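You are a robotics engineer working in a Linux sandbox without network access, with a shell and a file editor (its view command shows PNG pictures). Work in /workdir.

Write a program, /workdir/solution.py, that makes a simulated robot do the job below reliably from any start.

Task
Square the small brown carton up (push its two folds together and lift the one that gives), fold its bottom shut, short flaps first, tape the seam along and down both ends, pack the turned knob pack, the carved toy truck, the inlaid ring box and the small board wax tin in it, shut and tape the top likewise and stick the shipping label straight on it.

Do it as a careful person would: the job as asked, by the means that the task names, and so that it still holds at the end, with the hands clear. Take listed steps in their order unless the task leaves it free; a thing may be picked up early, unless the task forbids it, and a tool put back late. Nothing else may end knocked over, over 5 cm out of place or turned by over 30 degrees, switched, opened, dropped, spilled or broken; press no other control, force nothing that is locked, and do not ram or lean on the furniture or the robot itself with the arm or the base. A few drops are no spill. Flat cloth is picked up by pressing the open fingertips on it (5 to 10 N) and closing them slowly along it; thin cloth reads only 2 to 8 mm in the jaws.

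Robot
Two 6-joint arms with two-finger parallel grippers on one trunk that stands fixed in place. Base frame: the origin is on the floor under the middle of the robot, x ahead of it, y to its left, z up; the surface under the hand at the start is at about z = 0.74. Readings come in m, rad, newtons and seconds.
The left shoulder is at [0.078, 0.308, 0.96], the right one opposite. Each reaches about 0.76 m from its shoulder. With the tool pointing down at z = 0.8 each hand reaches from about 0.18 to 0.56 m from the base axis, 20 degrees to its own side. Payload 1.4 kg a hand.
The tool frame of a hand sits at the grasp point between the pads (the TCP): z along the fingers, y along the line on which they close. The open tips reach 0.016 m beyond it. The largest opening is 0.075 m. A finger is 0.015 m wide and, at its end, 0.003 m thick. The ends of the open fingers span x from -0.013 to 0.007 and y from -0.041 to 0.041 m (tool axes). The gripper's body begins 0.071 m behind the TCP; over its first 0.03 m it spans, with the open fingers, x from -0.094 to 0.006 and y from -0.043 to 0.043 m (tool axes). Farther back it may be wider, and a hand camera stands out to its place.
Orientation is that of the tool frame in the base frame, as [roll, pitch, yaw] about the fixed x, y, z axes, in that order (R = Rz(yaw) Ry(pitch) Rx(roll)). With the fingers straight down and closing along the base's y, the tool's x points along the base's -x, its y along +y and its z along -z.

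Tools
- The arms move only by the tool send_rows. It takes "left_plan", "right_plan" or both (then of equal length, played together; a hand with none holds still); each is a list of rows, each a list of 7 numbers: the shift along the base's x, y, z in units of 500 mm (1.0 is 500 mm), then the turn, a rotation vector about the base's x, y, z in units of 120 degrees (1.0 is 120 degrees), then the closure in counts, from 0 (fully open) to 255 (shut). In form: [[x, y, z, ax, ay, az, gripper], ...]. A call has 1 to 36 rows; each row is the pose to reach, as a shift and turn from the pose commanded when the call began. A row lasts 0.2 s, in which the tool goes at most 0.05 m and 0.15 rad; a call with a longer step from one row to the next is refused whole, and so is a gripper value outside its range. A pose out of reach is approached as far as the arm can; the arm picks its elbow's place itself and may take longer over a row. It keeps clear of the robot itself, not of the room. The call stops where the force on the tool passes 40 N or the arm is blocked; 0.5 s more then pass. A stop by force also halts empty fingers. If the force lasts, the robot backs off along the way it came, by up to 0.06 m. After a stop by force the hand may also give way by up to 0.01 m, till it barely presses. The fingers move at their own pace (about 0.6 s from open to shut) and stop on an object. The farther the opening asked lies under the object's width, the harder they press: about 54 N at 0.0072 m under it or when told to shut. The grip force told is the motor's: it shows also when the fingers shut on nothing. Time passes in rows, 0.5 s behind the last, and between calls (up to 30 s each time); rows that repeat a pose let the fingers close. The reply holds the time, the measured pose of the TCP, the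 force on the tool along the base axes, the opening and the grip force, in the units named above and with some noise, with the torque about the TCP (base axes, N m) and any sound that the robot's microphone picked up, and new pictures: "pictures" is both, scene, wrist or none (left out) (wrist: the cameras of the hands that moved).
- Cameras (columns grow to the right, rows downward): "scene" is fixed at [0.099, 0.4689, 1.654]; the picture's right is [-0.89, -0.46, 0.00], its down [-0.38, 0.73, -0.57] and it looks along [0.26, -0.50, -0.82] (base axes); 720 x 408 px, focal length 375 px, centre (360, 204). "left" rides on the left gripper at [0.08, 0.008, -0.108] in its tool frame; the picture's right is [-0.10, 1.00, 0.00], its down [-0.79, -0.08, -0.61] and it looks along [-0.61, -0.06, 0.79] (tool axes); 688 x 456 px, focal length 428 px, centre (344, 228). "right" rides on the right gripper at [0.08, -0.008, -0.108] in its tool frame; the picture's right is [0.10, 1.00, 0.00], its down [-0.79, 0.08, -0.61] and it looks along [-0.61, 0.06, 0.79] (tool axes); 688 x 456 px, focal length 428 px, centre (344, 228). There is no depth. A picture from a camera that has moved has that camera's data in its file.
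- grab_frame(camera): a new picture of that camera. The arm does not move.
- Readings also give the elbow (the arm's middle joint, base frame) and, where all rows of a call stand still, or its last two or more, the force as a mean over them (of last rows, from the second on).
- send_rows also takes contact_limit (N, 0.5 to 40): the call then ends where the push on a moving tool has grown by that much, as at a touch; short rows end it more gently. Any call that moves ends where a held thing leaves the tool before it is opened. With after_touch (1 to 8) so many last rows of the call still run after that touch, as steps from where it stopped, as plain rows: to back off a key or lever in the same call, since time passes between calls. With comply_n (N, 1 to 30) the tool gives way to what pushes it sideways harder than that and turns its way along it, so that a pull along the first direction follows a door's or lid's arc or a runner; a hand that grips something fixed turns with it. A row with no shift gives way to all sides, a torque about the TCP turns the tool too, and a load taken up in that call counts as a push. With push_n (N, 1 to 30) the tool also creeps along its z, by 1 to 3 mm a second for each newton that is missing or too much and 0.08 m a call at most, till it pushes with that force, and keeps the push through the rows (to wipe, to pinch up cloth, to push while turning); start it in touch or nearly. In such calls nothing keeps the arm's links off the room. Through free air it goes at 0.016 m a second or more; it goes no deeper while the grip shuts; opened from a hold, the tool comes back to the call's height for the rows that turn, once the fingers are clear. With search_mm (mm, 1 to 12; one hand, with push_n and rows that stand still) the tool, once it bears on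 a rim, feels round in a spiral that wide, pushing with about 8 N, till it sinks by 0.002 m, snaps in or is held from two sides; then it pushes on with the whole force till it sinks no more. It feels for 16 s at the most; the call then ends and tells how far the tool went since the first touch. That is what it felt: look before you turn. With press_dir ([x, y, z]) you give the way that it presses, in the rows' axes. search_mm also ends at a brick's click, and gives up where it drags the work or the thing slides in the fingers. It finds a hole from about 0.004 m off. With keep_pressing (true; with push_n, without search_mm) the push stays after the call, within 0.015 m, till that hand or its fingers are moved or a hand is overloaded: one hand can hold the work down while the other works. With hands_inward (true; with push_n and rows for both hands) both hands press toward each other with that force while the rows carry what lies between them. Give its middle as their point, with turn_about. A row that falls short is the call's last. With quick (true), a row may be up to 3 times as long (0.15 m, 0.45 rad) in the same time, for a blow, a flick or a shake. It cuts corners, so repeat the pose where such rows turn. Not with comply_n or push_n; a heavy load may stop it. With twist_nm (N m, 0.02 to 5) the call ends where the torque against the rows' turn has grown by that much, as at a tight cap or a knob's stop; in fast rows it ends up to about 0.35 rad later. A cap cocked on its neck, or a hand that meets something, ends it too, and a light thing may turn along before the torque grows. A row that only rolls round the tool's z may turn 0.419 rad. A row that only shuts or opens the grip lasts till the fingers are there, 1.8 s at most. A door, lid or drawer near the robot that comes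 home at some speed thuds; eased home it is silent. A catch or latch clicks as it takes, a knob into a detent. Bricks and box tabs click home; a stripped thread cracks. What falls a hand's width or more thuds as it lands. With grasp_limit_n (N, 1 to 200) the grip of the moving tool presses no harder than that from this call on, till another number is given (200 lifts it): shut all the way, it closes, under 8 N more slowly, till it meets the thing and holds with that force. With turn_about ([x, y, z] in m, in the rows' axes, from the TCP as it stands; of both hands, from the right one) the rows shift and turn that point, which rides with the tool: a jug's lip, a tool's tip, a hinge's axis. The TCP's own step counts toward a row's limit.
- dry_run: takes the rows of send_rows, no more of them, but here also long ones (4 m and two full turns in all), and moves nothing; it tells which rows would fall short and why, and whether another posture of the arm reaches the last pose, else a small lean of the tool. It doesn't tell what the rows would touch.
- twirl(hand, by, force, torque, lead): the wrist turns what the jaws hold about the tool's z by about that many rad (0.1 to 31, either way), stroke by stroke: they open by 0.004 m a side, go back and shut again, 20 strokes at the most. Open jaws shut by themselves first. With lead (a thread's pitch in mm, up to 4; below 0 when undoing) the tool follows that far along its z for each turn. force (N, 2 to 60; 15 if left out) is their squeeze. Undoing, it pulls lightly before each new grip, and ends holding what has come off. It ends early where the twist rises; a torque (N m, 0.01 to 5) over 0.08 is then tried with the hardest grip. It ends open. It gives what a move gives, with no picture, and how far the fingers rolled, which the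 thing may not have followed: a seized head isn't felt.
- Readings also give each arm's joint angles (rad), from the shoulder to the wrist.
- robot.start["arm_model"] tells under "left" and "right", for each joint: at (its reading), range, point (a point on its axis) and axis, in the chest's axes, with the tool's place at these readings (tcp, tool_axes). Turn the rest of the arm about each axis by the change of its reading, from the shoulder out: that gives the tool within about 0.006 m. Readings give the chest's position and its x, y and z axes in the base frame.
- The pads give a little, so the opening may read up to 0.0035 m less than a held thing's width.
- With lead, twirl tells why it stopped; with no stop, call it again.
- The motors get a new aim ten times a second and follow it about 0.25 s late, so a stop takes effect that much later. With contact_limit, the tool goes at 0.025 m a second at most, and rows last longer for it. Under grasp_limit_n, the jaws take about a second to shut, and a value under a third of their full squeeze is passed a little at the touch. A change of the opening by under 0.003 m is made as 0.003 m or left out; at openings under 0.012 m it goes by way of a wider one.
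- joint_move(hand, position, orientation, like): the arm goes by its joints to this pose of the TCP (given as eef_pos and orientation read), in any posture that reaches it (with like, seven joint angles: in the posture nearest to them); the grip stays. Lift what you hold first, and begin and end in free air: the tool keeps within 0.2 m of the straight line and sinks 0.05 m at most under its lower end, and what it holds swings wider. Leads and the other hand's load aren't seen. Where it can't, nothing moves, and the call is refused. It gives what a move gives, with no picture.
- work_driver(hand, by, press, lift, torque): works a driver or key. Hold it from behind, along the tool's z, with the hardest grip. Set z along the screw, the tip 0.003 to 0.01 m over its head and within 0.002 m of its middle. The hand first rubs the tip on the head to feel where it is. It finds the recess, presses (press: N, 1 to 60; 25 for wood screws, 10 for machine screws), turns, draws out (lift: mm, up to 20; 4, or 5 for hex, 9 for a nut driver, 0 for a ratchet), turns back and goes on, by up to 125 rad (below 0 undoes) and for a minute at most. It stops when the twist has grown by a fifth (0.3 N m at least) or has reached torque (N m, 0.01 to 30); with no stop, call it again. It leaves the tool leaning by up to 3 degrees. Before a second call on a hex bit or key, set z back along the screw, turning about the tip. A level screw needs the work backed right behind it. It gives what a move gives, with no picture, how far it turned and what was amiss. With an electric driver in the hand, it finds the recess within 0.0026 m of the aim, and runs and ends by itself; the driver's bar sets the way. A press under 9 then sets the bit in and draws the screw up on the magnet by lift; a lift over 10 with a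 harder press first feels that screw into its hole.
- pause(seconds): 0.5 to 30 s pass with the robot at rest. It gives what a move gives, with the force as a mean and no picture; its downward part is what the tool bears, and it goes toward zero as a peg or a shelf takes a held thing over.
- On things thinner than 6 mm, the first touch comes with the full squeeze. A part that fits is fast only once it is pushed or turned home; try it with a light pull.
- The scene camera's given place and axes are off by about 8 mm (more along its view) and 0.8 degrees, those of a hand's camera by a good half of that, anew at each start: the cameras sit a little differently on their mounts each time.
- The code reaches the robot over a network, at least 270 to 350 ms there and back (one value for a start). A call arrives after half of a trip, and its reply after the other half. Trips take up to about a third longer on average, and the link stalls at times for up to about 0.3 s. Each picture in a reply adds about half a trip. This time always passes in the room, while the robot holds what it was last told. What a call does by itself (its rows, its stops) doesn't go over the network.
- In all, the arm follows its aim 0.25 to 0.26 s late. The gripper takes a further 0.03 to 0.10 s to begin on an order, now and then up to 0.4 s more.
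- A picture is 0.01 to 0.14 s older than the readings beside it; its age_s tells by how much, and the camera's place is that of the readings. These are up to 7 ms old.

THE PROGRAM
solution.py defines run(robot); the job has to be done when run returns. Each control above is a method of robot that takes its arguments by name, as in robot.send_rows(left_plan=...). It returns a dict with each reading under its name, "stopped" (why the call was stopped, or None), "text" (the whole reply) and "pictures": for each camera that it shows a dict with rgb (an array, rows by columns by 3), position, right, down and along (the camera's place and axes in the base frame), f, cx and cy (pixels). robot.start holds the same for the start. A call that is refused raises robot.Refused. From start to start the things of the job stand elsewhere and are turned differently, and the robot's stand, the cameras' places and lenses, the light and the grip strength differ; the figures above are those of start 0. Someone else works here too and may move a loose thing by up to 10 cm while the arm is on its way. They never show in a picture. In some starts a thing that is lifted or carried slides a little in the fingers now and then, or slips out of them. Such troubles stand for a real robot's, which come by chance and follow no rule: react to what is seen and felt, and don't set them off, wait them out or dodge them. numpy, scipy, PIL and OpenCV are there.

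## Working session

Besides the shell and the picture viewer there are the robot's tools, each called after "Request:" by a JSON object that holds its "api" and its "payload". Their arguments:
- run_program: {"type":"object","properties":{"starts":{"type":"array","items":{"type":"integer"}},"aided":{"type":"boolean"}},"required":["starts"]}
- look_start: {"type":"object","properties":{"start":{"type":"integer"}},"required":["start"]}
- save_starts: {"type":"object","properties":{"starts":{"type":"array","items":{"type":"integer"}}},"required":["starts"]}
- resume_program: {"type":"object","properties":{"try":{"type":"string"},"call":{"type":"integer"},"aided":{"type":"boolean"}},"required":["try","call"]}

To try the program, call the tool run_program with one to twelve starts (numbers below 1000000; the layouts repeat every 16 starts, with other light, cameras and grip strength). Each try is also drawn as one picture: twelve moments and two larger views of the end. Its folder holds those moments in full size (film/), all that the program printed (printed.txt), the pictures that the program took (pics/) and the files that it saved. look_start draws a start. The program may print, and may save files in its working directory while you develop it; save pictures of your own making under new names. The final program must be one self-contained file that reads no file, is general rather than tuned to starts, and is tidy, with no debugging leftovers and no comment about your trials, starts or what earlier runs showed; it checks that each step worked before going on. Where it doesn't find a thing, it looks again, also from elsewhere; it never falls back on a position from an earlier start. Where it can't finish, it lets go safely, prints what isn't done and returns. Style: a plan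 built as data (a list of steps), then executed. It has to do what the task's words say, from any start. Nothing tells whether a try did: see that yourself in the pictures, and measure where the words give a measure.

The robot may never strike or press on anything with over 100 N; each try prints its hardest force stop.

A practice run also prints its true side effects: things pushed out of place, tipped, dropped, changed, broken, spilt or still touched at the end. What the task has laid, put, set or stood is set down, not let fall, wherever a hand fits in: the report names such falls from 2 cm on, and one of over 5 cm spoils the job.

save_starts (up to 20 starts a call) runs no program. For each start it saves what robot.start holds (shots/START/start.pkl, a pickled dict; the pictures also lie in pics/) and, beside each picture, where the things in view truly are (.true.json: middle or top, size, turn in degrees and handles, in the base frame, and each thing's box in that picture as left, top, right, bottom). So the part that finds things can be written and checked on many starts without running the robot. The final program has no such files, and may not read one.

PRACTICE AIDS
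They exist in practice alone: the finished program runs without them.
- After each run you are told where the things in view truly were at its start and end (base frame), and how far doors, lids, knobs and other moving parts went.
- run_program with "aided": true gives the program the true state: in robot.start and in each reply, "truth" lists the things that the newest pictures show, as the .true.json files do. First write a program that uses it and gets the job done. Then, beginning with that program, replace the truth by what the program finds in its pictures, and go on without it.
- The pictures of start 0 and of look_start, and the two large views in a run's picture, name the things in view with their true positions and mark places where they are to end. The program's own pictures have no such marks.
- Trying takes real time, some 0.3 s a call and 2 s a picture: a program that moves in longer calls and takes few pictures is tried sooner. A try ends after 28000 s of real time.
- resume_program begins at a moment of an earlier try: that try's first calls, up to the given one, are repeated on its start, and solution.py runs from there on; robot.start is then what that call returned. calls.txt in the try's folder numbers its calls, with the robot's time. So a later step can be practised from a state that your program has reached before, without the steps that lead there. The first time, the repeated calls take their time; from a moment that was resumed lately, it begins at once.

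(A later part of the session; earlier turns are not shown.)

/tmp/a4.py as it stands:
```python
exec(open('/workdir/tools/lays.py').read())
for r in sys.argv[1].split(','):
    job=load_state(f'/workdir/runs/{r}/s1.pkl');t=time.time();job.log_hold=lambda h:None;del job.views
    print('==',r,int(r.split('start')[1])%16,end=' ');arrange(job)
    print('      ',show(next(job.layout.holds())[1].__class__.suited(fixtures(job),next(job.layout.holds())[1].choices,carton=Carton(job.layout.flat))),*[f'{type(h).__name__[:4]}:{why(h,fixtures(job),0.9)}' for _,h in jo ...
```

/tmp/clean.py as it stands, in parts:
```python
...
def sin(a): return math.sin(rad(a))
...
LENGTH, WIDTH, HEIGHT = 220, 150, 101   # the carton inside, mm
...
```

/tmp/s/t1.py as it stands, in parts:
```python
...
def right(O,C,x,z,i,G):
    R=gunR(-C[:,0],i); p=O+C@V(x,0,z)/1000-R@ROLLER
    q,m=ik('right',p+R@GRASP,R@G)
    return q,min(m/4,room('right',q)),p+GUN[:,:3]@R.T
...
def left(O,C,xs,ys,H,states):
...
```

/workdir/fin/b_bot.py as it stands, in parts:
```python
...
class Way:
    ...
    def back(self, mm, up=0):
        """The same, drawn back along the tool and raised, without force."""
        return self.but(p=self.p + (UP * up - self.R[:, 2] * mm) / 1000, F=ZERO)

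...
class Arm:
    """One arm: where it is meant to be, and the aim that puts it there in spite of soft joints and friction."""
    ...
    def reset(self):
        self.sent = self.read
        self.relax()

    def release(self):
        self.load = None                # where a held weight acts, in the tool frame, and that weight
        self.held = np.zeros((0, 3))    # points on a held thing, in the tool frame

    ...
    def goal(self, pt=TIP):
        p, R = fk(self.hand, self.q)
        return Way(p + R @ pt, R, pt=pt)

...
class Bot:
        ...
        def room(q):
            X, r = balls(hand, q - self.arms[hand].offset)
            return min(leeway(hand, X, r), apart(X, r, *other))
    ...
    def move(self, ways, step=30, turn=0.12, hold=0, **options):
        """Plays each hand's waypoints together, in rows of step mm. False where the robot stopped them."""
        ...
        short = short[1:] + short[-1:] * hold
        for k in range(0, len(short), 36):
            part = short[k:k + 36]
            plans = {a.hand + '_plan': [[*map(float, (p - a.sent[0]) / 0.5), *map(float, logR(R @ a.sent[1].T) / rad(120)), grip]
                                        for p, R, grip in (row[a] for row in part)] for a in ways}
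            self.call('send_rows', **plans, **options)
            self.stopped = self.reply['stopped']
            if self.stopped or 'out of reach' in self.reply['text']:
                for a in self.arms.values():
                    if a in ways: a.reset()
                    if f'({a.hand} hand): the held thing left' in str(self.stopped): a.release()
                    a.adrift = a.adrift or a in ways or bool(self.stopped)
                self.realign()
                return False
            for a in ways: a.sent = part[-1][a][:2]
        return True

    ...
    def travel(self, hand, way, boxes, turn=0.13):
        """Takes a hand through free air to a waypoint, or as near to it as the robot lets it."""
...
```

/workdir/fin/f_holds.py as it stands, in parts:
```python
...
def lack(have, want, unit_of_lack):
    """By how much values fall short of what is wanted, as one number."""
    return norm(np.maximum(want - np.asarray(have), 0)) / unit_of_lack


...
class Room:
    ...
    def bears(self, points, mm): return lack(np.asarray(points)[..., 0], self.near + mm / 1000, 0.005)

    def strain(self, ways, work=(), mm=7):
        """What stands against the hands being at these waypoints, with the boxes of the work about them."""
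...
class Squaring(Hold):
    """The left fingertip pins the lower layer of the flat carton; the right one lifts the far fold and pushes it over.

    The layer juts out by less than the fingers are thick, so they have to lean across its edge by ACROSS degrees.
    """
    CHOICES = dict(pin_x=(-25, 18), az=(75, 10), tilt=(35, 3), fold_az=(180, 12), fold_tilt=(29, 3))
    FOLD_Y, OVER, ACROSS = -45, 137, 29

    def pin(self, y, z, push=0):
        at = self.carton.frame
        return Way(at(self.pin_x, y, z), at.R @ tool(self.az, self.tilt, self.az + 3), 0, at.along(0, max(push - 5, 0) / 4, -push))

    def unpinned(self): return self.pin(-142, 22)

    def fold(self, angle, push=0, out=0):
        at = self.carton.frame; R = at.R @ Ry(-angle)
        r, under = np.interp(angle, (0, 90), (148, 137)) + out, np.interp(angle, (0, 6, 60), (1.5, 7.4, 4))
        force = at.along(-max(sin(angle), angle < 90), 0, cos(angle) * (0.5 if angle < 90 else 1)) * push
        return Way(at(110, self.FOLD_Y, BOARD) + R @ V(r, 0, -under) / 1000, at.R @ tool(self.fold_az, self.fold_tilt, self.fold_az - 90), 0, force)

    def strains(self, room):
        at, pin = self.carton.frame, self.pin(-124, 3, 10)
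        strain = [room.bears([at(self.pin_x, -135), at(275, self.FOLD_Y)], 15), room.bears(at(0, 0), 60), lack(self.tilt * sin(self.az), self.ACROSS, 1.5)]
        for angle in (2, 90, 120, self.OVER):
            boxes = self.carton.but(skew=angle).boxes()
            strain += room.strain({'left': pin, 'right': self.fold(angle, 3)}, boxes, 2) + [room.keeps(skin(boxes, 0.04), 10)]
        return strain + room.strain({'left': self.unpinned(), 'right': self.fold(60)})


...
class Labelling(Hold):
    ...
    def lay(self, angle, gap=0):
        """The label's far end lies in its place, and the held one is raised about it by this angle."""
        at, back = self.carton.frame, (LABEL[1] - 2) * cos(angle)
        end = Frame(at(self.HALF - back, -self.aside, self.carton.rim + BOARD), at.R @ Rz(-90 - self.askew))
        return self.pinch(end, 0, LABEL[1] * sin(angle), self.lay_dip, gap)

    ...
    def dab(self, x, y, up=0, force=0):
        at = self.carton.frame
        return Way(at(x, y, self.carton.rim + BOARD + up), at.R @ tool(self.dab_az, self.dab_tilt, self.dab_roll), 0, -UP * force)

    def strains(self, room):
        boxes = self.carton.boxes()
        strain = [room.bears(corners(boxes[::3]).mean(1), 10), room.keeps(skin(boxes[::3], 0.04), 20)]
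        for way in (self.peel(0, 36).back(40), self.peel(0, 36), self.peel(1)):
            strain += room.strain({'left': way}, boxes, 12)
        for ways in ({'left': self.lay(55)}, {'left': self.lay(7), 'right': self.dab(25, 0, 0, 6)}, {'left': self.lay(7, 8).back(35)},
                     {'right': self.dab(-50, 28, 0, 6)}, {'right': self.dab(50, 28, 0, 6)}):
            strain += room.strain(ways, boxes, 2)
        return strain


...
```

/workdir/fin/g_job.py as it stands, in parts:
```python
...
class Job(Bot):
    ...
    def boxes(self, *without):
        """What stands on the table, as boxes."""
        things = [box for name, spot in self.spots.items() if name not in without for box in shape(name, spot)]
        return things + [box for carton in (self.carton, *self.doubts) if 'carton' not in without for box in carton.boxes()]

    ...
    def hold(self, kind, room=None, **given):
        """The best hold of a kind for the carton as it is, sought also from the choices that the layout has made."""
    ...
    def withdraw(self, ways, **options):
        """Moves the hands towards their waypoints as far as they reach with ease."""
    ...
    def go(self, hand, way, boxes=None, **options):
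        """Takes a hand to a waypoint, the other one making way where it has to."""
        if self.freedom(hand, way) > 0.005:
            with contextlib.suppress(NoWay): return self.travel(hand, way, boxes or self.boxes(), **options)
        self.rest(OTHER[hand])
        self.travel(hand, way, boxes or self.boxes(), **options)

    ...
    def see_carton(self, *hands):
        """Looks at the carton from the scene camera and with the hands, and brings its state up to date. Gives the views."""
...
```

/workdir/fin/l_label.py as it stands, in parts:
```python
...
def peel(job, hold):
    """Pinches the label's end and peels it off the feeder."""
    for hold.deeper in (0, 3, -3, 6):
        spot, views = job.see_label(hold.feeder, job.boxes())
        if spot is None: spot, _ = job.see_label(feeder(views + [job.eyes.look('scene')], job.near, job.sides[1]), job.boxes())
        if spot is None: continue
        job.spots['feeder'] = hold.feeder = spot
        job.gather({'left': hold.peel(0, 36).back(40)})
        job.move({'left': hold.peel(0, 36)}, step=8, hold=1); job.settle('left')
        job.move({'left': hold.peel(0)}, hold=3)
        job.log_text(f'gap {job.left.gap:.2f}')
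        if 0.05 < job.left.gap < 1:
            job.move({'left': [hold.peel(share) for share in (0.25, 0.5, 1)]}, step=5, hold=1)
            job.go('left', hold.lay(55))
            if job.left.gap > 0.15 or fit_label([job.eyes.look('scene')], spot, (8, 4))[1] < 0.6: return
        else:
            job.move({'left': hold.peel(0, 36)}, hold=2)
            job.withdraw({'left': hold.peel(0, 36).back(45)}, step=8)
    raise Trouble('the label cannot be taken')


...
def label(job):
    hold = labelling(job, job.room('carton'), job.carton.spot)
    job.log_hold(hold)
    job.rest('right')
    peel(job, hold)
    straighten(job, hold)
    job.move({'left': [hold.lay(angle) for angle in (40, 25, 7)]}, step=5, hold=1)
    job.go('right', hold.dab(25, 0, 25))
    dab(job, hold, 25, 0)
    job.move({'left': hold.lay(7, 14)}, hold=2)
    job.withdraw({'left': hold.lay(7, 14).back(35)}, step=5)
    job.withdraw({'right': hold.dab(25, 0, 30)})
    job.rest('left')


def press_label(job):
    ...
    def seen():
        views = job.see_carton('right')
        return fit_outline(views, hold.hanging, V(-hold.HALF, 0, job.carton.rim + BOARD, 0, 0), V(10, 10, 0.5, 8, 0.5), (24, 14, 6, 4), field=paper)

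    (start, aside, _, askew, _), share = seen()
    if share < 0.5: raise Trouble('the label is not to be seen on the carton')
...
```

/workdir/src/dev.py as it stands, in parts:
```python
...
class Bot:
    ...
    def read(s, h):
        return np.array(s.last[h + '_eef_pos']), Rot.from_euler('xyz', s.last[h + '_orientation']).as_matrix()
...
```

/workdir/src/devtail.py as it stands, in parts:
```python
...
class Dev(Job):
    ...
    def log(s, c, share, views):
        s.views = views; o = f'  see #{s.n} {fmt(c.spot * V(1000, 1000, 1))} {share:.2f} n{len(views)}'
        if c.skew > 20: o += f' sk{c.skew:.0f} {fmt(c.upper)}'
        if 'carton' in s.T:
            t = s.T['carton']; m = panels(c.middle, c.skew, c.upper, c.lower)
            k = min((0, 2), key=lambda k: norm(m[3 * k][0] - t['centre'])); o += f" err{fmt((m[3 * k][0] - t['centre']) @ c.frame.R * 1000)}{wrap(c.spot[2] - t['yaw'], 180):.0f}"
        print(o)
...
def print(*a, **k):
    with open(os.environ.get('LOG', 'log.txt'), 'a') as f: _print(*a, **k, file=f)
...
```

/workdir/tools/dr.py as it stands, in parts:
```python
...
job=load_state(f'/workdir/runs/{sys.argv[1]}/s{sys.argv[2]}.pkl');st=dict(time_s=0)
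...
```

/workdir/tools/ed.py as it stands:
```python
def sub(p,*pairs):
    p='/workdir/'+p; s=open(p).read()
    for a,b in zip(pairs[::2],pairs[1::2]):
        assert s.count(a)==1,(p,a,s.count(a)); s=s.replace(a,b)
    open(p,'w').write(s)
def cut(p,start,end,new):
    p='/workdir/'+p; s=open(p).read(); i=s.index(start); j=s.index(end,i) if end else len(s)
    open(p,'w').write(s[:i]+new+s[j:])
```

```bash
cd /workdir; cat > /tmp/p1.py <<'E'
import glob,re
for f in sorted(glob.glob('runs/099_*/log.txt')+glob.glob('runs/10[01]_*/log.txt')):
    L=open(f).read().split('\n'); sq=''
    for i,l in enumerate(L):
        if l.startswith('  Squaring'): sq=l[11:]
        if l.startswith('  ledge'):
            y=int(l.split()[1]); h=[float(x) for x in re.search(r'\[(.*)\]',l).group(1).split()]; t=sorted(h[:3])[1]
            blk=L[i+1:i+12]; pos=next((re.search(r'l\[(.*?)\] F\[(.*?)\]',b).groups() for b in blk[:1] if 'l[' in b),None)
            bk=next((b.split() for b in blk[:2] if re.match(r'    [\d.]+ -?[\d.]+$',b)),None)
            res=[re.search(r'lW=(\d+).*c\[(.*?)\](.*)',b).groups() for b in blk if 'lW=' in b and 'c[' in b and b.startswith('#')]
            see=next((b for b in L[i:] if b.startswith('  see')),'')
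            print(f[5:-8],sq,'|',y,[round(x-t,1) for x in h[-4:]],bk and (bk[0],round(float(bk[1])-t,1)),pos,[r[0]+' '+r[2] for r in res[-3:]],re.findall(r'sk\d+',see))
E
python3 /tmp/p1.py | tr -d "'" | cut -c1-200
```

```text
099_start24 -25 75 35 179 29 | 1.2 | -121 [-0.3, 1.0, 2.5, 6.9] (2, -1.2) None [83 -44/90, 83 -43/90] [sk91]
099_start26 -33 60 37 138 27 | 0.4 | -119 [1.3, 2.5, 2.6, 2.4] (0, -0.7) None [85 -42/90] [sk90]
099_start27 -32 72 35 180 29 | 0.1 | -121 [0.1, -0.1, 2.7, 6.9] (2, -0.2) None [86 -45/90, 86 -45/90] [sk91]
099_start28 -27 73 35 165 28 | 2.4 | -121 [-0.1, 1.6, 2.4, 6.8] (2, -0.4) None [84 -45/90, 84 -45/90] [sk90]
099_start29 -23 31 32 158 28 | 3.2 | -121 [-0.5, 2.7, 2.7, 2.5] (0, 0.7) None [] []
099_start30 -26 63 30 180 29 | 0.4 | -117 [0.1, 1.7, 2.6, 6.7] (2, 0.7) None [83 -43/90] [sk91]
099_start31 -11 79 33 180 29 | 1.8 | -119 [0.0, 1.7, 2.6, 2.9] (0, 0.5) None [84 -42/90, 84 -42/90] [sk90]
099_start32 -12 75 33 160 28 | 0.3 | -123 [0.1, 1.4, 1.4, 2.8] (0, 0.4) None [85 -41/90, 85 -40/90] [sk90]
099_start35 -61 26 30 153 27 | 0.9 | -121 [-0.2, 2.8, 2.8, 6.8] (3.5, 0.0) None [] [sk86]
099_start36 -25 75 35 180 29 | 0.0 | -119 [0.0, 2.3, 3.0, 6.7] (2, 1.2) None [85 -45/90, 85 -44/90] [sk90]
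099_start37 -4 49 35 154 23 | 3.2 | -117 [-0.2, 3.0, 2.4, 2.4] (0, 0.0) None [81 -41/90, 81 -40/90] [sk89]
099_start41 -25 75 35 180 29 | 0.2 | -119 [-0.3, 0.9, 2.9, 7.5] (2, -0.8) None [86 -42/90, 86 -41/90] [sk92]
100_start45 -25 75 35 180 29 | 1.4 | -119 [0.2, 2.9, 3.0, 7.6] (3.5, -0.4) (-28 -125 2, 0 2 -12) [28 -102/0, 132 -103/1, 87 -103/0] [sk88]
100_start47 -8 79 33 180 29 | 0.9 | -119 [-0.1, 2.3, 2.7, 2.3] (0, -0.5) (-8 -122 6, 0 3 -13) [135 -76/0, 91 -76/0, 91 -77/0] [sk90]
100_start49 -32 62 32 176 29 | 1.0 | -121 [0.0, 1.5, 2.5, 6.7] (2, -2.1) (-33 -126 1, -0 2 -12) [28 -90/0, 135 -89/0, 91 -89/0] [sk91]
100_start50 -25 75 35 180 29 | 0.0 | -119 [1.1, 2.7, 2.5, 7.9] (2, -0.3) (-24 -124 4, -0 2 -13) [135 -93/0, 91 -93/0, 90 -93/0] [sk92]
100_start51 -38 28 29 175 29 | 1.1 | -123 [-0.1, 2.3, 2.8, 7.7] (3.5, -0.8) (-40 -127 0, -0 2 -12) [28 -89/0, 12 -91/0] []
100_start51 -36 27 30 168 28 | 1.0 | -117 [0.1, 1.7, 1.7, 2.5] (0, -0.7) (-37 -125 1, 1 3 -14) [5 -86/0, 34 -86/0, 10 -86/0] []
100_start51 -38 27 26 180 29 | 1.2 | -117 [0.1, -0.3, 2.8, 7.7] (2, -0.4) (-40 -124 1, 0 2 -13) [3 -92/0, 30 -92/0, 8 -92/0] []
100_start51 -24 22 31 171 28 | 1.7 | -115 [0.1, 2.4, 3.0, 3.1] (0, -0.2) (-27 -122 1, 1 3 -13) [5 -86/0, 24 -85/1, 7 -87/0] []
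100_start51 -36 28 26 180 29 | 1.2 | -117 [0.0, -0.1, 2.9, 8.1] (2, -0.5) (-36 -125 0, 0 3 -13) [3 -93/0, 30 -93/0, 8 -93/0] []
100_start51 -41 27 28 172 28 | 1.2 | -117 [-0.2, 2.0, 2.9, 7.6] (3.5, -0.7) (-51 -125 1, -1 2 -12) [4 -88/0, 31 -88/0, 12 -88/0] []
100_start51 -38 31 29 175 29 | 2.7 | -119 [-0.1, -0.6, 2.3, 7.8] None (-42 -147 24, 1 1 -1) [2 -90/0, 3 -90/0, 30 -90/0] []
100_start51 -42 33 27 176 29 | 2.8 | -119 [-0.7, -0.3, 3.1, 7.0] (3.5, -1.0) (-50 -128 0, -0 2 -12) [3 -90/0, 30 -90/0, 10 -90/0] []
100_start51 -43 24 27 172 29 | 1.5 | -117 [-0.4, 2.5, 2.5, 7.9] (3.5, -0.7) (-52 -125 1, -1 2 -12) [3 -87/0, 32 -86/0, 10 -89/0] []
100_start51 -37 29 30 168 28 | 1.1 | -121 [-0.2, 0.0, 2.5, 8.2] (2, -1.2) (-44 -126 1, -0 2 -12) [3 -87/0, 30 -87/0, 11 -89/0] []
100_start51 -41 27 26 180 29 | 1.1 | -123 [0.1, -0.1, 3.0, 7.9] (2, -0.2) (-43 -126 1, -0 2 -12) [3 -92/0, 30 -92/0, 9 -93/0] []
100_start51 -44 24 27 171 28 | 1.4 | -121 [0.5, 2.2, 2.5, 3.0] (0, -0.2) (-49 -124 0, -0 2 -12) [3 -86/0, 28 -86/0, 9 -88/0] []
100_start51 -38 26 31 164 28 | 0.9 | -119 [-0.2, 2.2, 2.9, 2.8] (0, -0.8) (-42 -122 1, 0 2 -13) [4 -86/0, 32 -86/0, 8 -86/0] []
100_start51 -37 27 27 177 29 | 1.2 | -117 [0.3, 2.8, 3.0, 3.1] (0, -0.2) (-39 -123 0, 1 3 -13) [4 -90/0, 26 -90/0, 7 -92/0] []
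100_start51 -43 24 27 172 29 | 1.4 | -119 [0.4, 2.4, 2.8, 2.8] (0, -0.4) (-47 -124 0, 0 2 -13) [5 -86/0, 29 -86/0, 10 -87/0] []
100_start52 -25 75 35 180 29 | 0.0 | -119 [-0.1, 2.9, 3.0, 7.5] (2, 0.0) (-26 -124 2, -0 2 -12) [28 -86/0, 135 -86/0, 91 -86/0] [sk91]
100_start53 7 43 40 147 21 | 0.7 | -121 [0.0, 2.2, 2.1, 2.6] (0, -0.4) (6 -122 5, 0 2 -14) [135 -61/0, 91 -61/0, 91 -61/0] [sk91]
100_start54 -25 75 35 180 29 | 1.2 | -121 [0.1, 1.8, 3.0, 3.0] (0, -0.5) (-24 -124 4, 0 3 -13) [135 -91/0, 91 -91/0, 90 -92/0] [sk90]
100_start55 -25 75 35 180 29 | 1.8 | -117 [0.2, 2.0, 2.9, 7.0] (2, -0.4) (-26 -122 3, -0 2 -13) [28 -86/0, 135 -86/1, 91 -86/0] [sk91]
100_start56 26 63 20 191 29 | 0.7 | -117 [-0.5, 2.2, 2.8, 9.7] (3.5, -0.7) (22 -125 1, 0 2 -12) [2 -85/0, 28 -85/0, 7 -86/0] []
100_start56 -25 75 35 174 29 | 1.0 | -117 [-0.3, 1.4, 2.3, 8.1] (3.5, -1.8) (-28 -128 0, -0 3 -11) [30 -79/0, 135 -78/0, 91 -78/0] [sk91]
100_start57 -25 75 35 180 29 | 0.0 | -119 [-0.3, 2.5, 2.4, 6.8] (2, -1.1) (-24 -125 1, -0 2 -12) [28 -95/0, 135 -95/0, 91 -95/0] [sk91]
100_start59 -25 75 35 180 29 | 2.3 | -119 [0.0, 2.0, 2.4, 7.2] (2, -0.8) (-24 -124 4, 0 3 -13) [132 -106/5, 89 -106/0, 89 -106/0] [sk89]
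101_start58 -25 75 35 180 29 | 0.0 | -121 [0.0, 2.7, 2.7, 7.4] (3.5, -1.2) (-25 -128 -0, -0 2 -12) [28 -101/0, 135 -101/0, 91 -101/0] [sk91]
101_start60 -25 75 35 180 29 | 0.1 | -119 [1.2, 2.7, 2.8, 7.6] (2, -1.0) (-23 -124 3, -0 2 -13) [29 -98/0, 135 -98/0, 91 -98/0] [sk91]
101_start61 -25 75 35 180 29 | 0.6 | -119 [0.3, 0.0, 2.3, 7.7] (3.5, -0.8) (-26 -125 -0, -0 2 -12) [28 -100/0, 132 -100/0, 88 -100/0] [sk88]
101_start62 -25 75 35 180 29 | 0.8 | -121 [-0.4, -0.2, -0.4, 7.1] None (-29 -147 12, 0 -0 1) [2 -111/0] []
101_start62 -25 75 35 180 29 | 1.4 | -119 [0.1, 1.1, 2.6, 7.9] None (-27 -144 16, 0 -0 1) [2 -111/0, 29 -111/0] []
101_start62 -25 75 35 180 29 | 1.1 | -119 [-0.2, -0.3, 1.1, 6.9] (2, -1.3) (-27 -124 -1, -0 2 -12) [29 -111/0, 135 -111/0, 91 -111/0] [sk90]
101_start64 -25 75 35 180 29 | 0.0 | -121 [-0.2, 2.9, 2.3, 2.6] (0, -0.4) (-25 -125 4, -0 2 -13) [135 -105/0, 91 -105/0, 90 -105/0] [sk90]
101_start65 -37 64 35 171 28 | 1.1 | -121 [0.3, -0.1, 1.6, 6.6] (1, -1.6) (-38 -126 -3, -1 2 -11) [135 -88/0, 91 -88/0, 91 -88/0] [sk91]
101_start67 -68 57 34 185 29 | 0.2 | -119 [-0.1, -0.4, 1.8, 7.1] (2, -1.4) (-69 -129 -5, -0 1 -11) [18 -126/0, 4 -126/0] []
101_start67 -67 57 34 187 29 | 1.2 | -115 [-0.4, -0.4, 1.9, 6.0] (2, -1.1) (-70 -128 -5, -0 2 -12) [2 -127/0, 16 -123/22, 2 -121/0] []
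101_start67 -66 57 34 184 29 | 1.4 | -115 [0.2, -0.1, 2.0, 6.7] (2, -0.8) (-68 -129 -5, -0 3 -12) [132 -117/3, 78 -117/2, 78 -117/1] [sk78]
101_start69 -25 75 35 180 29 | 0.0 | -119 [-0.1, 1.6, 2.6, 7.8] (2, -0.1) (-26 -124 1, -0 2 -12) [135 -106/0, 91 -106/0, 91 -106/0] [sk90]
101_start70 -25 75 35 180 29 | 0.3 | -121 [0.0, -0.3, -0.3, 7.2] (1, -0.6) (-26 -124 -0, -0 2 -12) [28 -97/0, 135 -97/0, 91 -97/0] [sk90]
101_start71 -25 75 35 180 29 | 1.1 | -119 [-0.1, 2.4, 2.5, 2.9] (0, -0.5) (-26 -123 1, -0 2 -12) [135 -91/0, 91 -91/0, 91 -92/0] [sk91]
101_start72 -25 75 35 180 29 | 0.0 | -119 [0.1, 2.7, 2.9, 7.5] (2, -1.3) (-24 -125 3, -0 2 -13) [29 -107/0, 135 -107/0, 91 -107/0] [sk92]
101_start75 -25 75 35 180 29 | 0.0 | -119 [-0.1, 2.0, 2.4, 8.5] (1, -0.4) (-25 -124 1, -0 2 -12) [29 -100/0, 135 -116/8, 91 -115/0] [sk90]
```

```bash
cd /workdir; cat > /tmp/e1.py <<'E'
exec(open('/workdir/tools/ed.py').read())
sub('fin/b_bot.py','''                for a in self.arms.values():
                    if a in ways: a.reset()
                    if f'({a.hand} hand): the held thing left' in str(self.stopped): a.release()
                    a.adrift = a.adrift or a in ways or bool(self.stopped)
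''','''                for a in self.arms.values() if self.stopped else ways:
                    a.reset(); a.adrift = True
                    if f'({a.hand} hand): the held thing left' in str(self.stopped): a.release()
''')
sub('fin/f_holds.py',"""room.bears(at(0, 0), 60), lack(self.tilt * sin(self.az), self.ACROSS, 1.5)]""","""room.bears(at(0, 0), 60),
                  lack(self.tilt * sin(self.az), self.ACROSS, 1.5), lack(self.pin_x, self.LEVER - LENGTH / 2, 4)]""",
"""so they have to lean across its edge by ACROSS degrees.
""","""so they have to lean across its edge by ACROSS degrees.
    They keep it down from LEVER mm off the near fold.
""","FOLD_Y, OVER, ACROSS = -45, 137, 29","FOLD_Y, OVER, ACROSS, LEVER = -45, 137, 29, 72",
"strain += room.strain({'left': way}, boxes, 12)","strain += room.strain({'left': way}, boxes, 22)",
"{'left': self.lay(7, 8).back(35)},","{'left': self.lay(7, 8).back(35), 'right': self.dab(25, 0, 25)},")
sub('fin/l_label.py','''            job.go('left', hold.lay(55))
            if job.left.gap''','''            job.see_carton('right')
            hold.carton = job.carton
            job.go('left', hold.lay(55))
            if job.left.gap''','''    job.move({'left': [hold.lay(angle) for angle in (40, 25, 7)]}, step=5, hold=1)
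    job.go('right', hold.dab(25, 0, 25))
    dab(job, hold, 25, 0)
''','''    job.move({'left': [hold.lay(angle) for angle in (40, 25, 7)]}, step=5, hold=1)
    with contextlib.suppress(Trouble):
        job.travel('right', hold.dab(50, 0, 35), job.boxes())
        dab(job, hold, 25, 0)
''',"    job.withdraw({'right': hold.dab(25, 0, 30)})\n","    job.withdraw({'right': job.right.goal().back(0, 35)})\n")
E
python3 /tmp/e1.py; (python3 /tmp/a4.py 101_start67,100_start51,101_start65,100_start49 > /tmp/o1 2>&1 &) ; python3 /tmp/a4.py 100_start59,101_start61,100_start52,101_start69,101_start70 > /tmp/o2 2>&1; sleep 45; cat /tmp/o1 /tmp/o2
```

```text
== 101_start67 3   layout [378 -298 -129] [387 -180 -52] [381 -209 -91] [370 -180 -96] [1.0]
       pin_x=-39 az=50 tilt=37 fold_az=180 fold_tilt=29 | 1.0 Squa:l:self=0.9 other=1.0 cpu 36
== 100_start51 3   layout [382 -291 -130] [392 -173 -51] [375 -199 -89] [372 -195 -98] [0.8]
       pin_x=-38 az=56 tilt=35 fold_az=188 fold_tilt=29 | 0.4 cpu 22
== 101_start65 1   layout [454 -234 -89] [407 -170 -42] [418 -180 -85] [409 -180 -95] [0.5]
       pin_x=-31 az=62 tilt=33 fold_az=175 fold_tilt=29 | 0.5 cpu 32
== 100_start49 1   layout [455 -233 -89] [410 -169 -41] [423 -181 -85] [414 -172 -95] [0.6]
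       pin_x=-32 az=62 tilt=33 fold_az=174 fold_tilt=28 | 0.6 cpu 26
== 100_start59 11   layout [465 -238 -110] [412 -154 -41] [431 -172 -73] [431 -178 -94] [0.5]
       pin_x=-25 az=75 tilt=35 fold_az=180 fold_tilt=29 | 0.1 cpu 24
== 101_start61 13   layout [433 -255 -111] [419 -163 -42] [428 -205 -82] [412 -214 -94] [0.8]
       pin_x=-25 az=75 tilt=35 fold_az=180 fold_tilt=29 | 0.1 cpu 23
== 100_start52 4   layout [490 -117 -93] [432 -106 -44] [444 -105 -86] [440 -110 -92] [0.4]
       pin_x=-25 az=75 tilt=35 fold_az=180 fold_tilt=29 | 0.0 cpu 25
== 101_start69 5   layout [463 -177 -98] [412 -113 -43] [427 -110 -87] [425 -111 -95] [5.0 0.2]
       pin_x=-25 az=75 tilt=35 fold_az=180 fold_tilt=29 | 0.1 cpu 50
== 101_start70 6   layout [451 -200 -106] [423 -144 -41] [436 -136 -75] [423 -125 -88] [0.6]
       pin_x=-25 az=75 tilt=35 fold_az=180 fold_tilt=29 | 0.0 cpu 26
```

```bash
cd /workdir; cat tools/dr.py | head -60; cat /tmp/d5.py; cat tools/b.sh
```

```text
# dry run of steps FIRST..LAST from a saved state, with an ideal robot
exec(open('/workdir/tools/L.py').read());import dry2
job=load_state(f'/workdir/runs/{sys.argv[1]}/s{sys.argv[2]}.pkl');st=dict(time_s=0)
for h,a in job.arms.items(): st.update({h+'_eef_pos':a.sent[0],h+'_orientation':Rotation.from_matrix(a.sent[1]).as_euler('xyz'),h+'_finger_gap':0.0026})
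job.robot=dry2.R(st);job.reply=st;job.see_carton=lambda *a,**k:(setattr(job,'doubts',[]),[])[1];job.eyes.look=lambda c:None;job.spot_of=lambda name,*a:job.spots[name];T1=Arm.take;Arm.take=lambda s,r:(T1(s,r),setattr(s,'gap',25))[0];job.settle=lambda *a,**k:None
if not hasattr(job.layout,'choices'): job.layout.choices=None
if len(sys.argv)>4: exec(open(sys.argv[4]).read())
for k,(what,step,*args) in enumerate(PLAN):
    if int(sys.argv[2])<=k<=int(sys.argv[3]): step(job,*args);print(k,what,round(job.reply['time_s']))
job.tour=lambda *a,**k:[];fit_label=lambda v,s,r:(s,0.9);Arm.take=lambda s,r:(T1(s,r),setattr(s,'gap',0.3))[0];fit_outline=lambda v,b,x,*a,**k:(x,0.9)
#!/bin/bash
# b.sh FIRST LAST TRACE [resume run] [extra file]
cd /workdir; cat fin/*.py src/devtail.py $5 > solution.py; echo "FIRST, LAST, TRACE, RESUME = $1, $2, [$3], '$4'" >> solution.py; python3 -m py_compile solution.py
```

```bash
cd /workdir; cat > /tmp/d6.py <<'E'
job.tour=lambda *a,**k:[1];fit_label=lambda v,s,r:(s,0.9);Arm.take=lambda s,r:(T1(s,r),setattr(s,'gap',0.3))[0];fit_outline=lambda v,b,x,*a,**k:(x,0.9);job.log_hang=lambda *a:None
E
cat > /tmp/d7.py <<'E'
Arm.take=lambda s,r:(T1(s,r),setattr(s,'gap',2.6))[0]
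E
python3 tools/dr.py 101_start58 3 5 /tmp/d7.py 2>&1 | cut -c1-700 | tail -14; python3 tools/dr.py 101_start60 16 18 /tmp/d6.py 2>&1 | cut -c1-200 | tail; python3 tools/dr.py 101_start67 16 17 /tmp/d6.py 2>&1 | cut -c1-200 | tail;  python3 tools/dr.py 101_start72 6 6 2>&1 | cut -c1-200 | tail -5
```

```text
  Raising 0 45 16 90 0.30 0.00 0.00 | 0.0
3 stand it bottom up 28
  ShortFolding 32 38 17 -2 -18 19 -14 -15 -116 11 | 0.3
  [-4 -3] [-0.0 0.3] [1 -3];  [27 37] [-0.1 0.0] [-10 -6];a4/10  [56 76] [-0.4 -0.0] [-1 -19];a0/7  [89 101] [-0.2 -0.1] [3 -11];a0/6  [129 126] [-0.2 0.0] [-4 -6];  [174 159] [-0.1 -0.4] [-3 -6];4 fold the short bottom flaps 52
  LongFolding -1 50 36 22 -78 40 -2 -50 | 0.1
  [-2 -2] [-0.2 -1.1] [-2 -1];  [38 22] [-0.1 -0.3] [-13 -10];  [86 45] [-0.1 -0.3] [-11 -0];  [119 84] [-0.2 -0.4] [-8 13];5 fold the long bottom flaps 77
16 make way to the label 0
  Labelling -1 -11 18 33 129 18 92 | 0.1
  label [496 95 -119] 0.90
  gap 0.30
17 stick the label on 42
  label lies [-57.0 0.0 108.0 0.0 0.0] 0.90
18 press the label down 138
16 make way to the label 0
  Labelling -10 -39 23 33 127 18 103 | 0.3
  label [482 -6 -88] 0.90
  gap 0.30
17 stick the label on 45
                                              ~~~~^^^^^^^^^^^
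  File "<string>", line 2111, in tape
  File "<string>", line 2082, in lay_tape
  File "<string>", line 2047, in up_and_over
Trouble: the roller does not meet the wall where it should
```

```bash
cd /workdir; cp -r fin bak/fin_1755; bash tools/b.sh 0 20 "2,3,6,7,8,9,10,11,12,15,17" && echo built
```

```text
built
```

Request:
{"api": "run_program", "payload": {"starts": [83,81,91,76,74,78,77,68,73,63,66,88], "aided": true}}

```text
start 83: the program ran to its end; ended at 2871 s after 1111 calls; force stops 5, the hardest at 40 N; side effects: none; picture: runs/102_start83/film.png
truly, at the start (base frame, m): turned knob pack middle [0.52, 0.119, 0.758], turned -159.0 degrees; small brown carton inside top [0.262, -0.26, 0.818], turned -66.0 degrees; carved toy truck middle [0.278, -0.017, 0.759], turned 30.0 degrees; inlaid ring box middle [0.394, 0.002, 0.759], turned -19.0 degrees; small board wax tin middle [0.284, 0.165, 0.755], turned -17.0 degrees; shipping label middle [0.488, -0.011, 0.815], turned -88.0 degrees; small brown carton left wall middle [0.288, -0.209, 0.748], turned to 2.0 degrees (shut 90.0, open 0.0); small brown carton left top flap middle [0.365, -0.174, 0.748], turned to 0.0 degrees (shut 90.0, open 0.0); small brown carton front top flap middle [0.383, -0.205, 0.742], turned to 0.0 degrees (shut 90.0, open 0.0); small brown carton left bottom flap middle [0.21, -0.244, 0.748], turned to 0.0 degrees (shut 90.0, open 0.0); small brown carton front bottom flap middle [0.221, -0.278, 0.742], turned to 0.0 degrees (shut 90.0, open 0.0); small brown carton back wall middle [0.364, -0.378, 0.751], turned to 178.0 degrees (shut 90.0, open 0.0); small brown carton back top flap middle [0.445, -0.341, 0.751], turned to 0.0 degrees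 (shut 90.0, open 0.0); small brown carton back bottom flap middle [0.283, -0.414, 0.751], turned to 0.0 degrees (shut 90.0, open 0.0); label feeder middle [0.514, -0.01, 0.777], turned -88.0 degrees; carton leaflet middle [0.665, -0.323, 0.873], turned -87.0 degrees
truly, at the end (base frame, m): small brown carton middle [0.398, -0.291, 0.742], turned -134.0 degrees; turned knob pack middle [0.52, 0.119, 0.758], turned -159.0 degrees; small brown carton inside top [0.366, -0.26, 0.819], turned -134.0 degrees; inlaid ring box middle [0.377, 0.06, 0.759], turned -20.0 degrees; shipping label middle [0.488, -0.011, 0.815], turned -88.0 degrees; small brown carton back wall middle [0.295, -0.398, 0.76], turned to 174.4 degrees (shut 90.0, open 0.0); small brown carton back bottom flap middle [0.231, -0.337, 0.76], turned to 0.4 degrees (shut 90.0, open 0.0); small brown carton left bottom flap middle [0.362, -0.206, 0.753], turned to 0.4 degrees (shut 90.0, open 0.0); small brown carton front bottom flap middle [0.334, -0.229, 0.742], turned to -0.0 degrees (shut 90.0, open 0.0); small brown carton left wall middle [0.423, -0.265, 0.753], turned to 5.6 degrees (shut 90.0, open 0.0); small brown carton back top flap middle [0.359, -0.46, 0.76], turned to 0.1 degrees (shut 90.0, open 0.0); small brown carton left top flap middle [0.484, -0.324, 0.753], turned to -0.6 degrees (shut 90.0, open 0.0); small brown carton front top flap middle [0.462, -0.352, 0.742], turned to 1.0 degrees (shut 90.0, open 0.0); label feeder middle [0.514, -0.01, 0.777], turned -88.0 degrees; carton leaflet middle [0.67, -0.323, 0.873], turned -88.0 degrees; red tape gun middle [0.377, -0.701, 0.769], turned 1.0 degrees
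truly, parts that move: small brown carton left wall turns from 90 (shut) to 0 (open) degrees: 2 at the start, 2 to 18.7 on the way, 5.6 at the end; small brown carton left top flap turns from 90 (shut) to 0 (open) degrees: 0 at the start, -1.2 to 0.1 on the way, -0.6 at the end; small brown carton front top flap turns from 90 (shut) to 0 (open) degrees: 0 at the start, 0 to 1.4 on the way, 1 at the end; small brown carton left bottom flap turns from 90 (shut) to 0 (open) degrees: 0 at the start, -0.5 to 0.4 on the way, 0.4 at the end; small brown carton front bottom flap turns from 90 (shut) to 0 (open) degrees: 0 at the start, -0.1 to 1 on the way, -0 at the end; small brown carton back wall turns from 90 (shut) to 0 (open) degrees: 178 at the start, 161.3 to 178 on the way, 174.4 at the end; small brown carton back top flap turns from 90 (shut) to 0 (open) degrees: 0 at the start, -0.4 to 0.3 on the way, 0.1 at the end; small brown carton back bottom flap turns from 90 (shut) to 0 (open) degrees: 0 at the start, -0.6 to 2.2 on the way, 0.4 at the end
FAILED 2 square the carton up #1111: the carton does not open

start 81: the program ran to its end; ended at 1847 s after 720 calls; force stops 0; side effects: none; picture: runs/102_start81/film.png
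truly, at the start (base frame, m): small brown carton middle [0.367, -0.212, 0.742], turned -95.0 degrees; turned knob pack middle [0.403, 0.174, 0.758], turned 168.0 degrees; small brown carton inside top [0.322, -0.208, 0.818], turned -95.0 degrees; carved toy truck middle [0.285, 0.207, 0.759], turned 125.0 degrees; inlaid ring box middle [0.349, 0.029, 0.759], turned 31.0 degrees; small board wax tin middle [0.249, 0.034, 0.755], turned -74.0 degrees; shipping label middle [0.474, 0.021, 0.815], turned -66.0 degrees; small brown carton left bottom flap middle [0.285, -0.169, 0.748], turned to 0.0 degrees (shut 90.0, open 0.0); small brown carton front bottom flap middle [0.278, -0.204, 0.742], turned to 0.0 degrees (shut 90.0, open 0.0); small brown carton left wall middle [0.37, -0.177, 0.748], turned to 2.0 degrees (shut 90.0, open 0.0); small brown carton left top flap middle [0.455, -0.186, 0.748], turned to 0.0 degrees (shut 90.0, open 0.0); small brown carton back bottom flap middle [0.264, -0.353, 0.751], turned to 0.0 degrees (shut 90.0, open 0.0); small brown carton front top flap middle [0.455, -0.221, 0.742], turned to 0.0 degrees (shut 90.0, open 0.0); small brown carton back wall middle [0.352, -0.362, 0.751], turned to 178.0 degrees (shut 90.0, open 0.0); small brown carton back top flap middle [0.441, -0.37, 0.751], turned to 0.0 degrees (shut 90.0, open 0.0); label feeder middle [0.497, 0.031, 0.777], turned -66.0 degrees
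truly, at the end (base frame, m): small brown carton middle [0.466, -0.111, 0.792], turned -42.0 degrees; carved toy truck middle [0.396, -0.177, 0.764], turned 139.0 degrees; inlaid ring box middle [0.426, -0.148, 0.8], turned -40.0 degrees; small board wax tin middle [0.481, -0.202, 0.762], turned -1.0 degrees; shipping label middle [0.474, 0.021, 0.815], turned -66.0 degrees; small brown carton back top flap middle [0.385, -0.21, 0.871], turned to 42.6 degrees (shut 90.0, open 0.0); small brown carton back wall middle [0.368, -0.229, 0.792], turned to 92.3 degrees (shut 90.0, open 0.0); small brown carton left top flap middle [0.363, -0.12, 0.838], turned to 91.6 degrees (shut 90.0, open 0.0); small brown carton right top flap middle [0.471, -0.22, 0.84], turned to 88.4 degrees (shut 90.0, open 0.0); small brown carton front top flap middle [0.448, -0.131, 0.87], turned to 45.0 degrees (shut 90.0, open 0.0); small brown carton left wall middle [0.334, -0.096, 0.792], turned to 87.7 degrees (shut 90.0, open 0.0); label feeder middle [0.497, 0.031, 0.777], turned -66.0 degrees; small brown carton right bottom flap middle [0.471, -0.22, 0.745], turned to 89.7 degrees (shut 90.0, open 0.0); carton leaflet middle [0.714, -0.252, 0.873], turned -86.0 degrees
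truly, parts that move: small brown carton left bottom flap turns from 90 (shut) to 0 (open) degrees: 0 at the start, 0 to 154.6 on the way, 89.7 at the end; small brown carton front bottom flap turns from 90 (shut) to 0 (open) degrees: 0 at the start, -2.6 to 90.4 on the way, 90.1 at the end; small brown carton left wall turns from 90 (shut) to 0 (open) degrees: 2 at the start, 2 to 135 on the way, 87.7 at the end; small brown carton left top flap turns from 90 (shut) to 0 (open) degrees: 0 at the start, 0 to 152.1 on the way, 91.6 at the end; small brown carton back bottom flap turns from 90 (shut) to 0 (open) degrees: 0 at the start, -7.4 to 90.4 on the way, 90 at the end; small brown carton front top flap turns from 90 (shut) to 0 (open) degrees: 0 at the start, -9.8 to 78.3 on the way, 45 at the end; small brown carton back wall turns from 90 (shut) to 0 (open) degrees: 178 at the start, 45 to 178 on the way, 92.3 at the end; small brown carton back top flap turns from 90 (shut) to 0 (open) degrees: 0 at the start, -0.4 to 74.4 on the way, 42.6 at the end
FAILED 15 tape the top #720: the gun is not to be seen

start 91: the program ran to its end; ended at 1735 s after 723 calls; force stops 0; side effects: none; picture: runs/102_start91/film.png
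truly, at the start (base frame, m): turned knob pack middle [0.455, 0.115, 0.758], turned -174.0 degrees; small brown carton inside top [0.275, -0.224, 0.818], turned -85.0 degrees; carved toy truck middle [0.394, 0.197, 0.759], turned -9.0 degrees; inlaid ring box middle [0.397, -0.007, 0.759], turned 8.0 degrees; small board wax tin middle [0.55, 0.129, 0.755], turned 169.0 degrees; shipping label middle [0.543, -0.017, 0.815], turned -75.0 degrees; small brown carton left wall middle [0.317, -0.185, 0.748], turned to 2.0 degrees (shut 90.0, open 0.0); small brown carton left bottom flap middle [0.232, -0.192, 0.748], turned to 0.0 degrees (shut 90.0, open 0.0); small brown carton front bottom flap middle [0.231, -0.227, 0.742], turned to 0.0 degrees (shut 90.0, open 0.0); small brown carton left top flap middle [0.401, -0.179, 0.748], turned to 0.0 degrees (shut 90.0, open 0.0); small brown carton front top flap middle [0.408, -0.213, 0.742], turned to 0.0 degrees (shut 90.0, open 0.0); small brown carton back wall middle [0.332, -0.37, 0.751], turned to 178.0 degrees (shut 90.0, open 0.0); small brown carton back bottom flap middle [0.243, -0.377, 0.751], turned to 0.0 degrees (shut 90.0, open 0.0); small brown carton back top flap middle [0.42, -0.363, 0.751], turned to 0.0 degrees (shut 90.0, open 0.0); label feeder middle [0.568, -0.01, 0.777], turned -75.0 degrees
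truly, at the end (base frame, m): small brown carton middle [0.445, -0.103, 0.792], turned -41.0 degrees; shipping label middle [0.396, -0.164, 0.845], turned -131.0 degrees; small brown carton back wall middle [0.348, -0.222, 0.792], turned to 91.9 degrees (shut 90.0, open 0.0); small brown carton back top flap middle [0.373, -0.193, 0.843], turned to 90.2 degrees (shut 90.0, open 0.0); small brown carton right top flap middle [0.452, -0.211, 0.839], turned to 90.0 degrees (shut 90.0, open 0.0); small brown carton right wall middle [0.481, -0.235, 0.792], turned to 88.1 degrees (shut 90.0, open 0.0); small brown carton back bottom flap middle [0.373, -0.193, 0.742], turned to 90.0 degrees (shut 90.0, open 0.0); small brown carton left top flap middle [0.341, -0.114, 0.838], turned to 92.3 degrees (shut 90.0, open 0.0); red tape gun middle [0.479, -0.618, 0.769], turned 3.0 degrees; small brown carton front top flap middle [0.42, -0.132, 0.843], turned to 90.3 degrees (shut 90.0, open 0.0); small brown carton left wall middle [0.311, -0.09, 0.792], turned to 88.1 degrees (shut 90.0, open 0.0)
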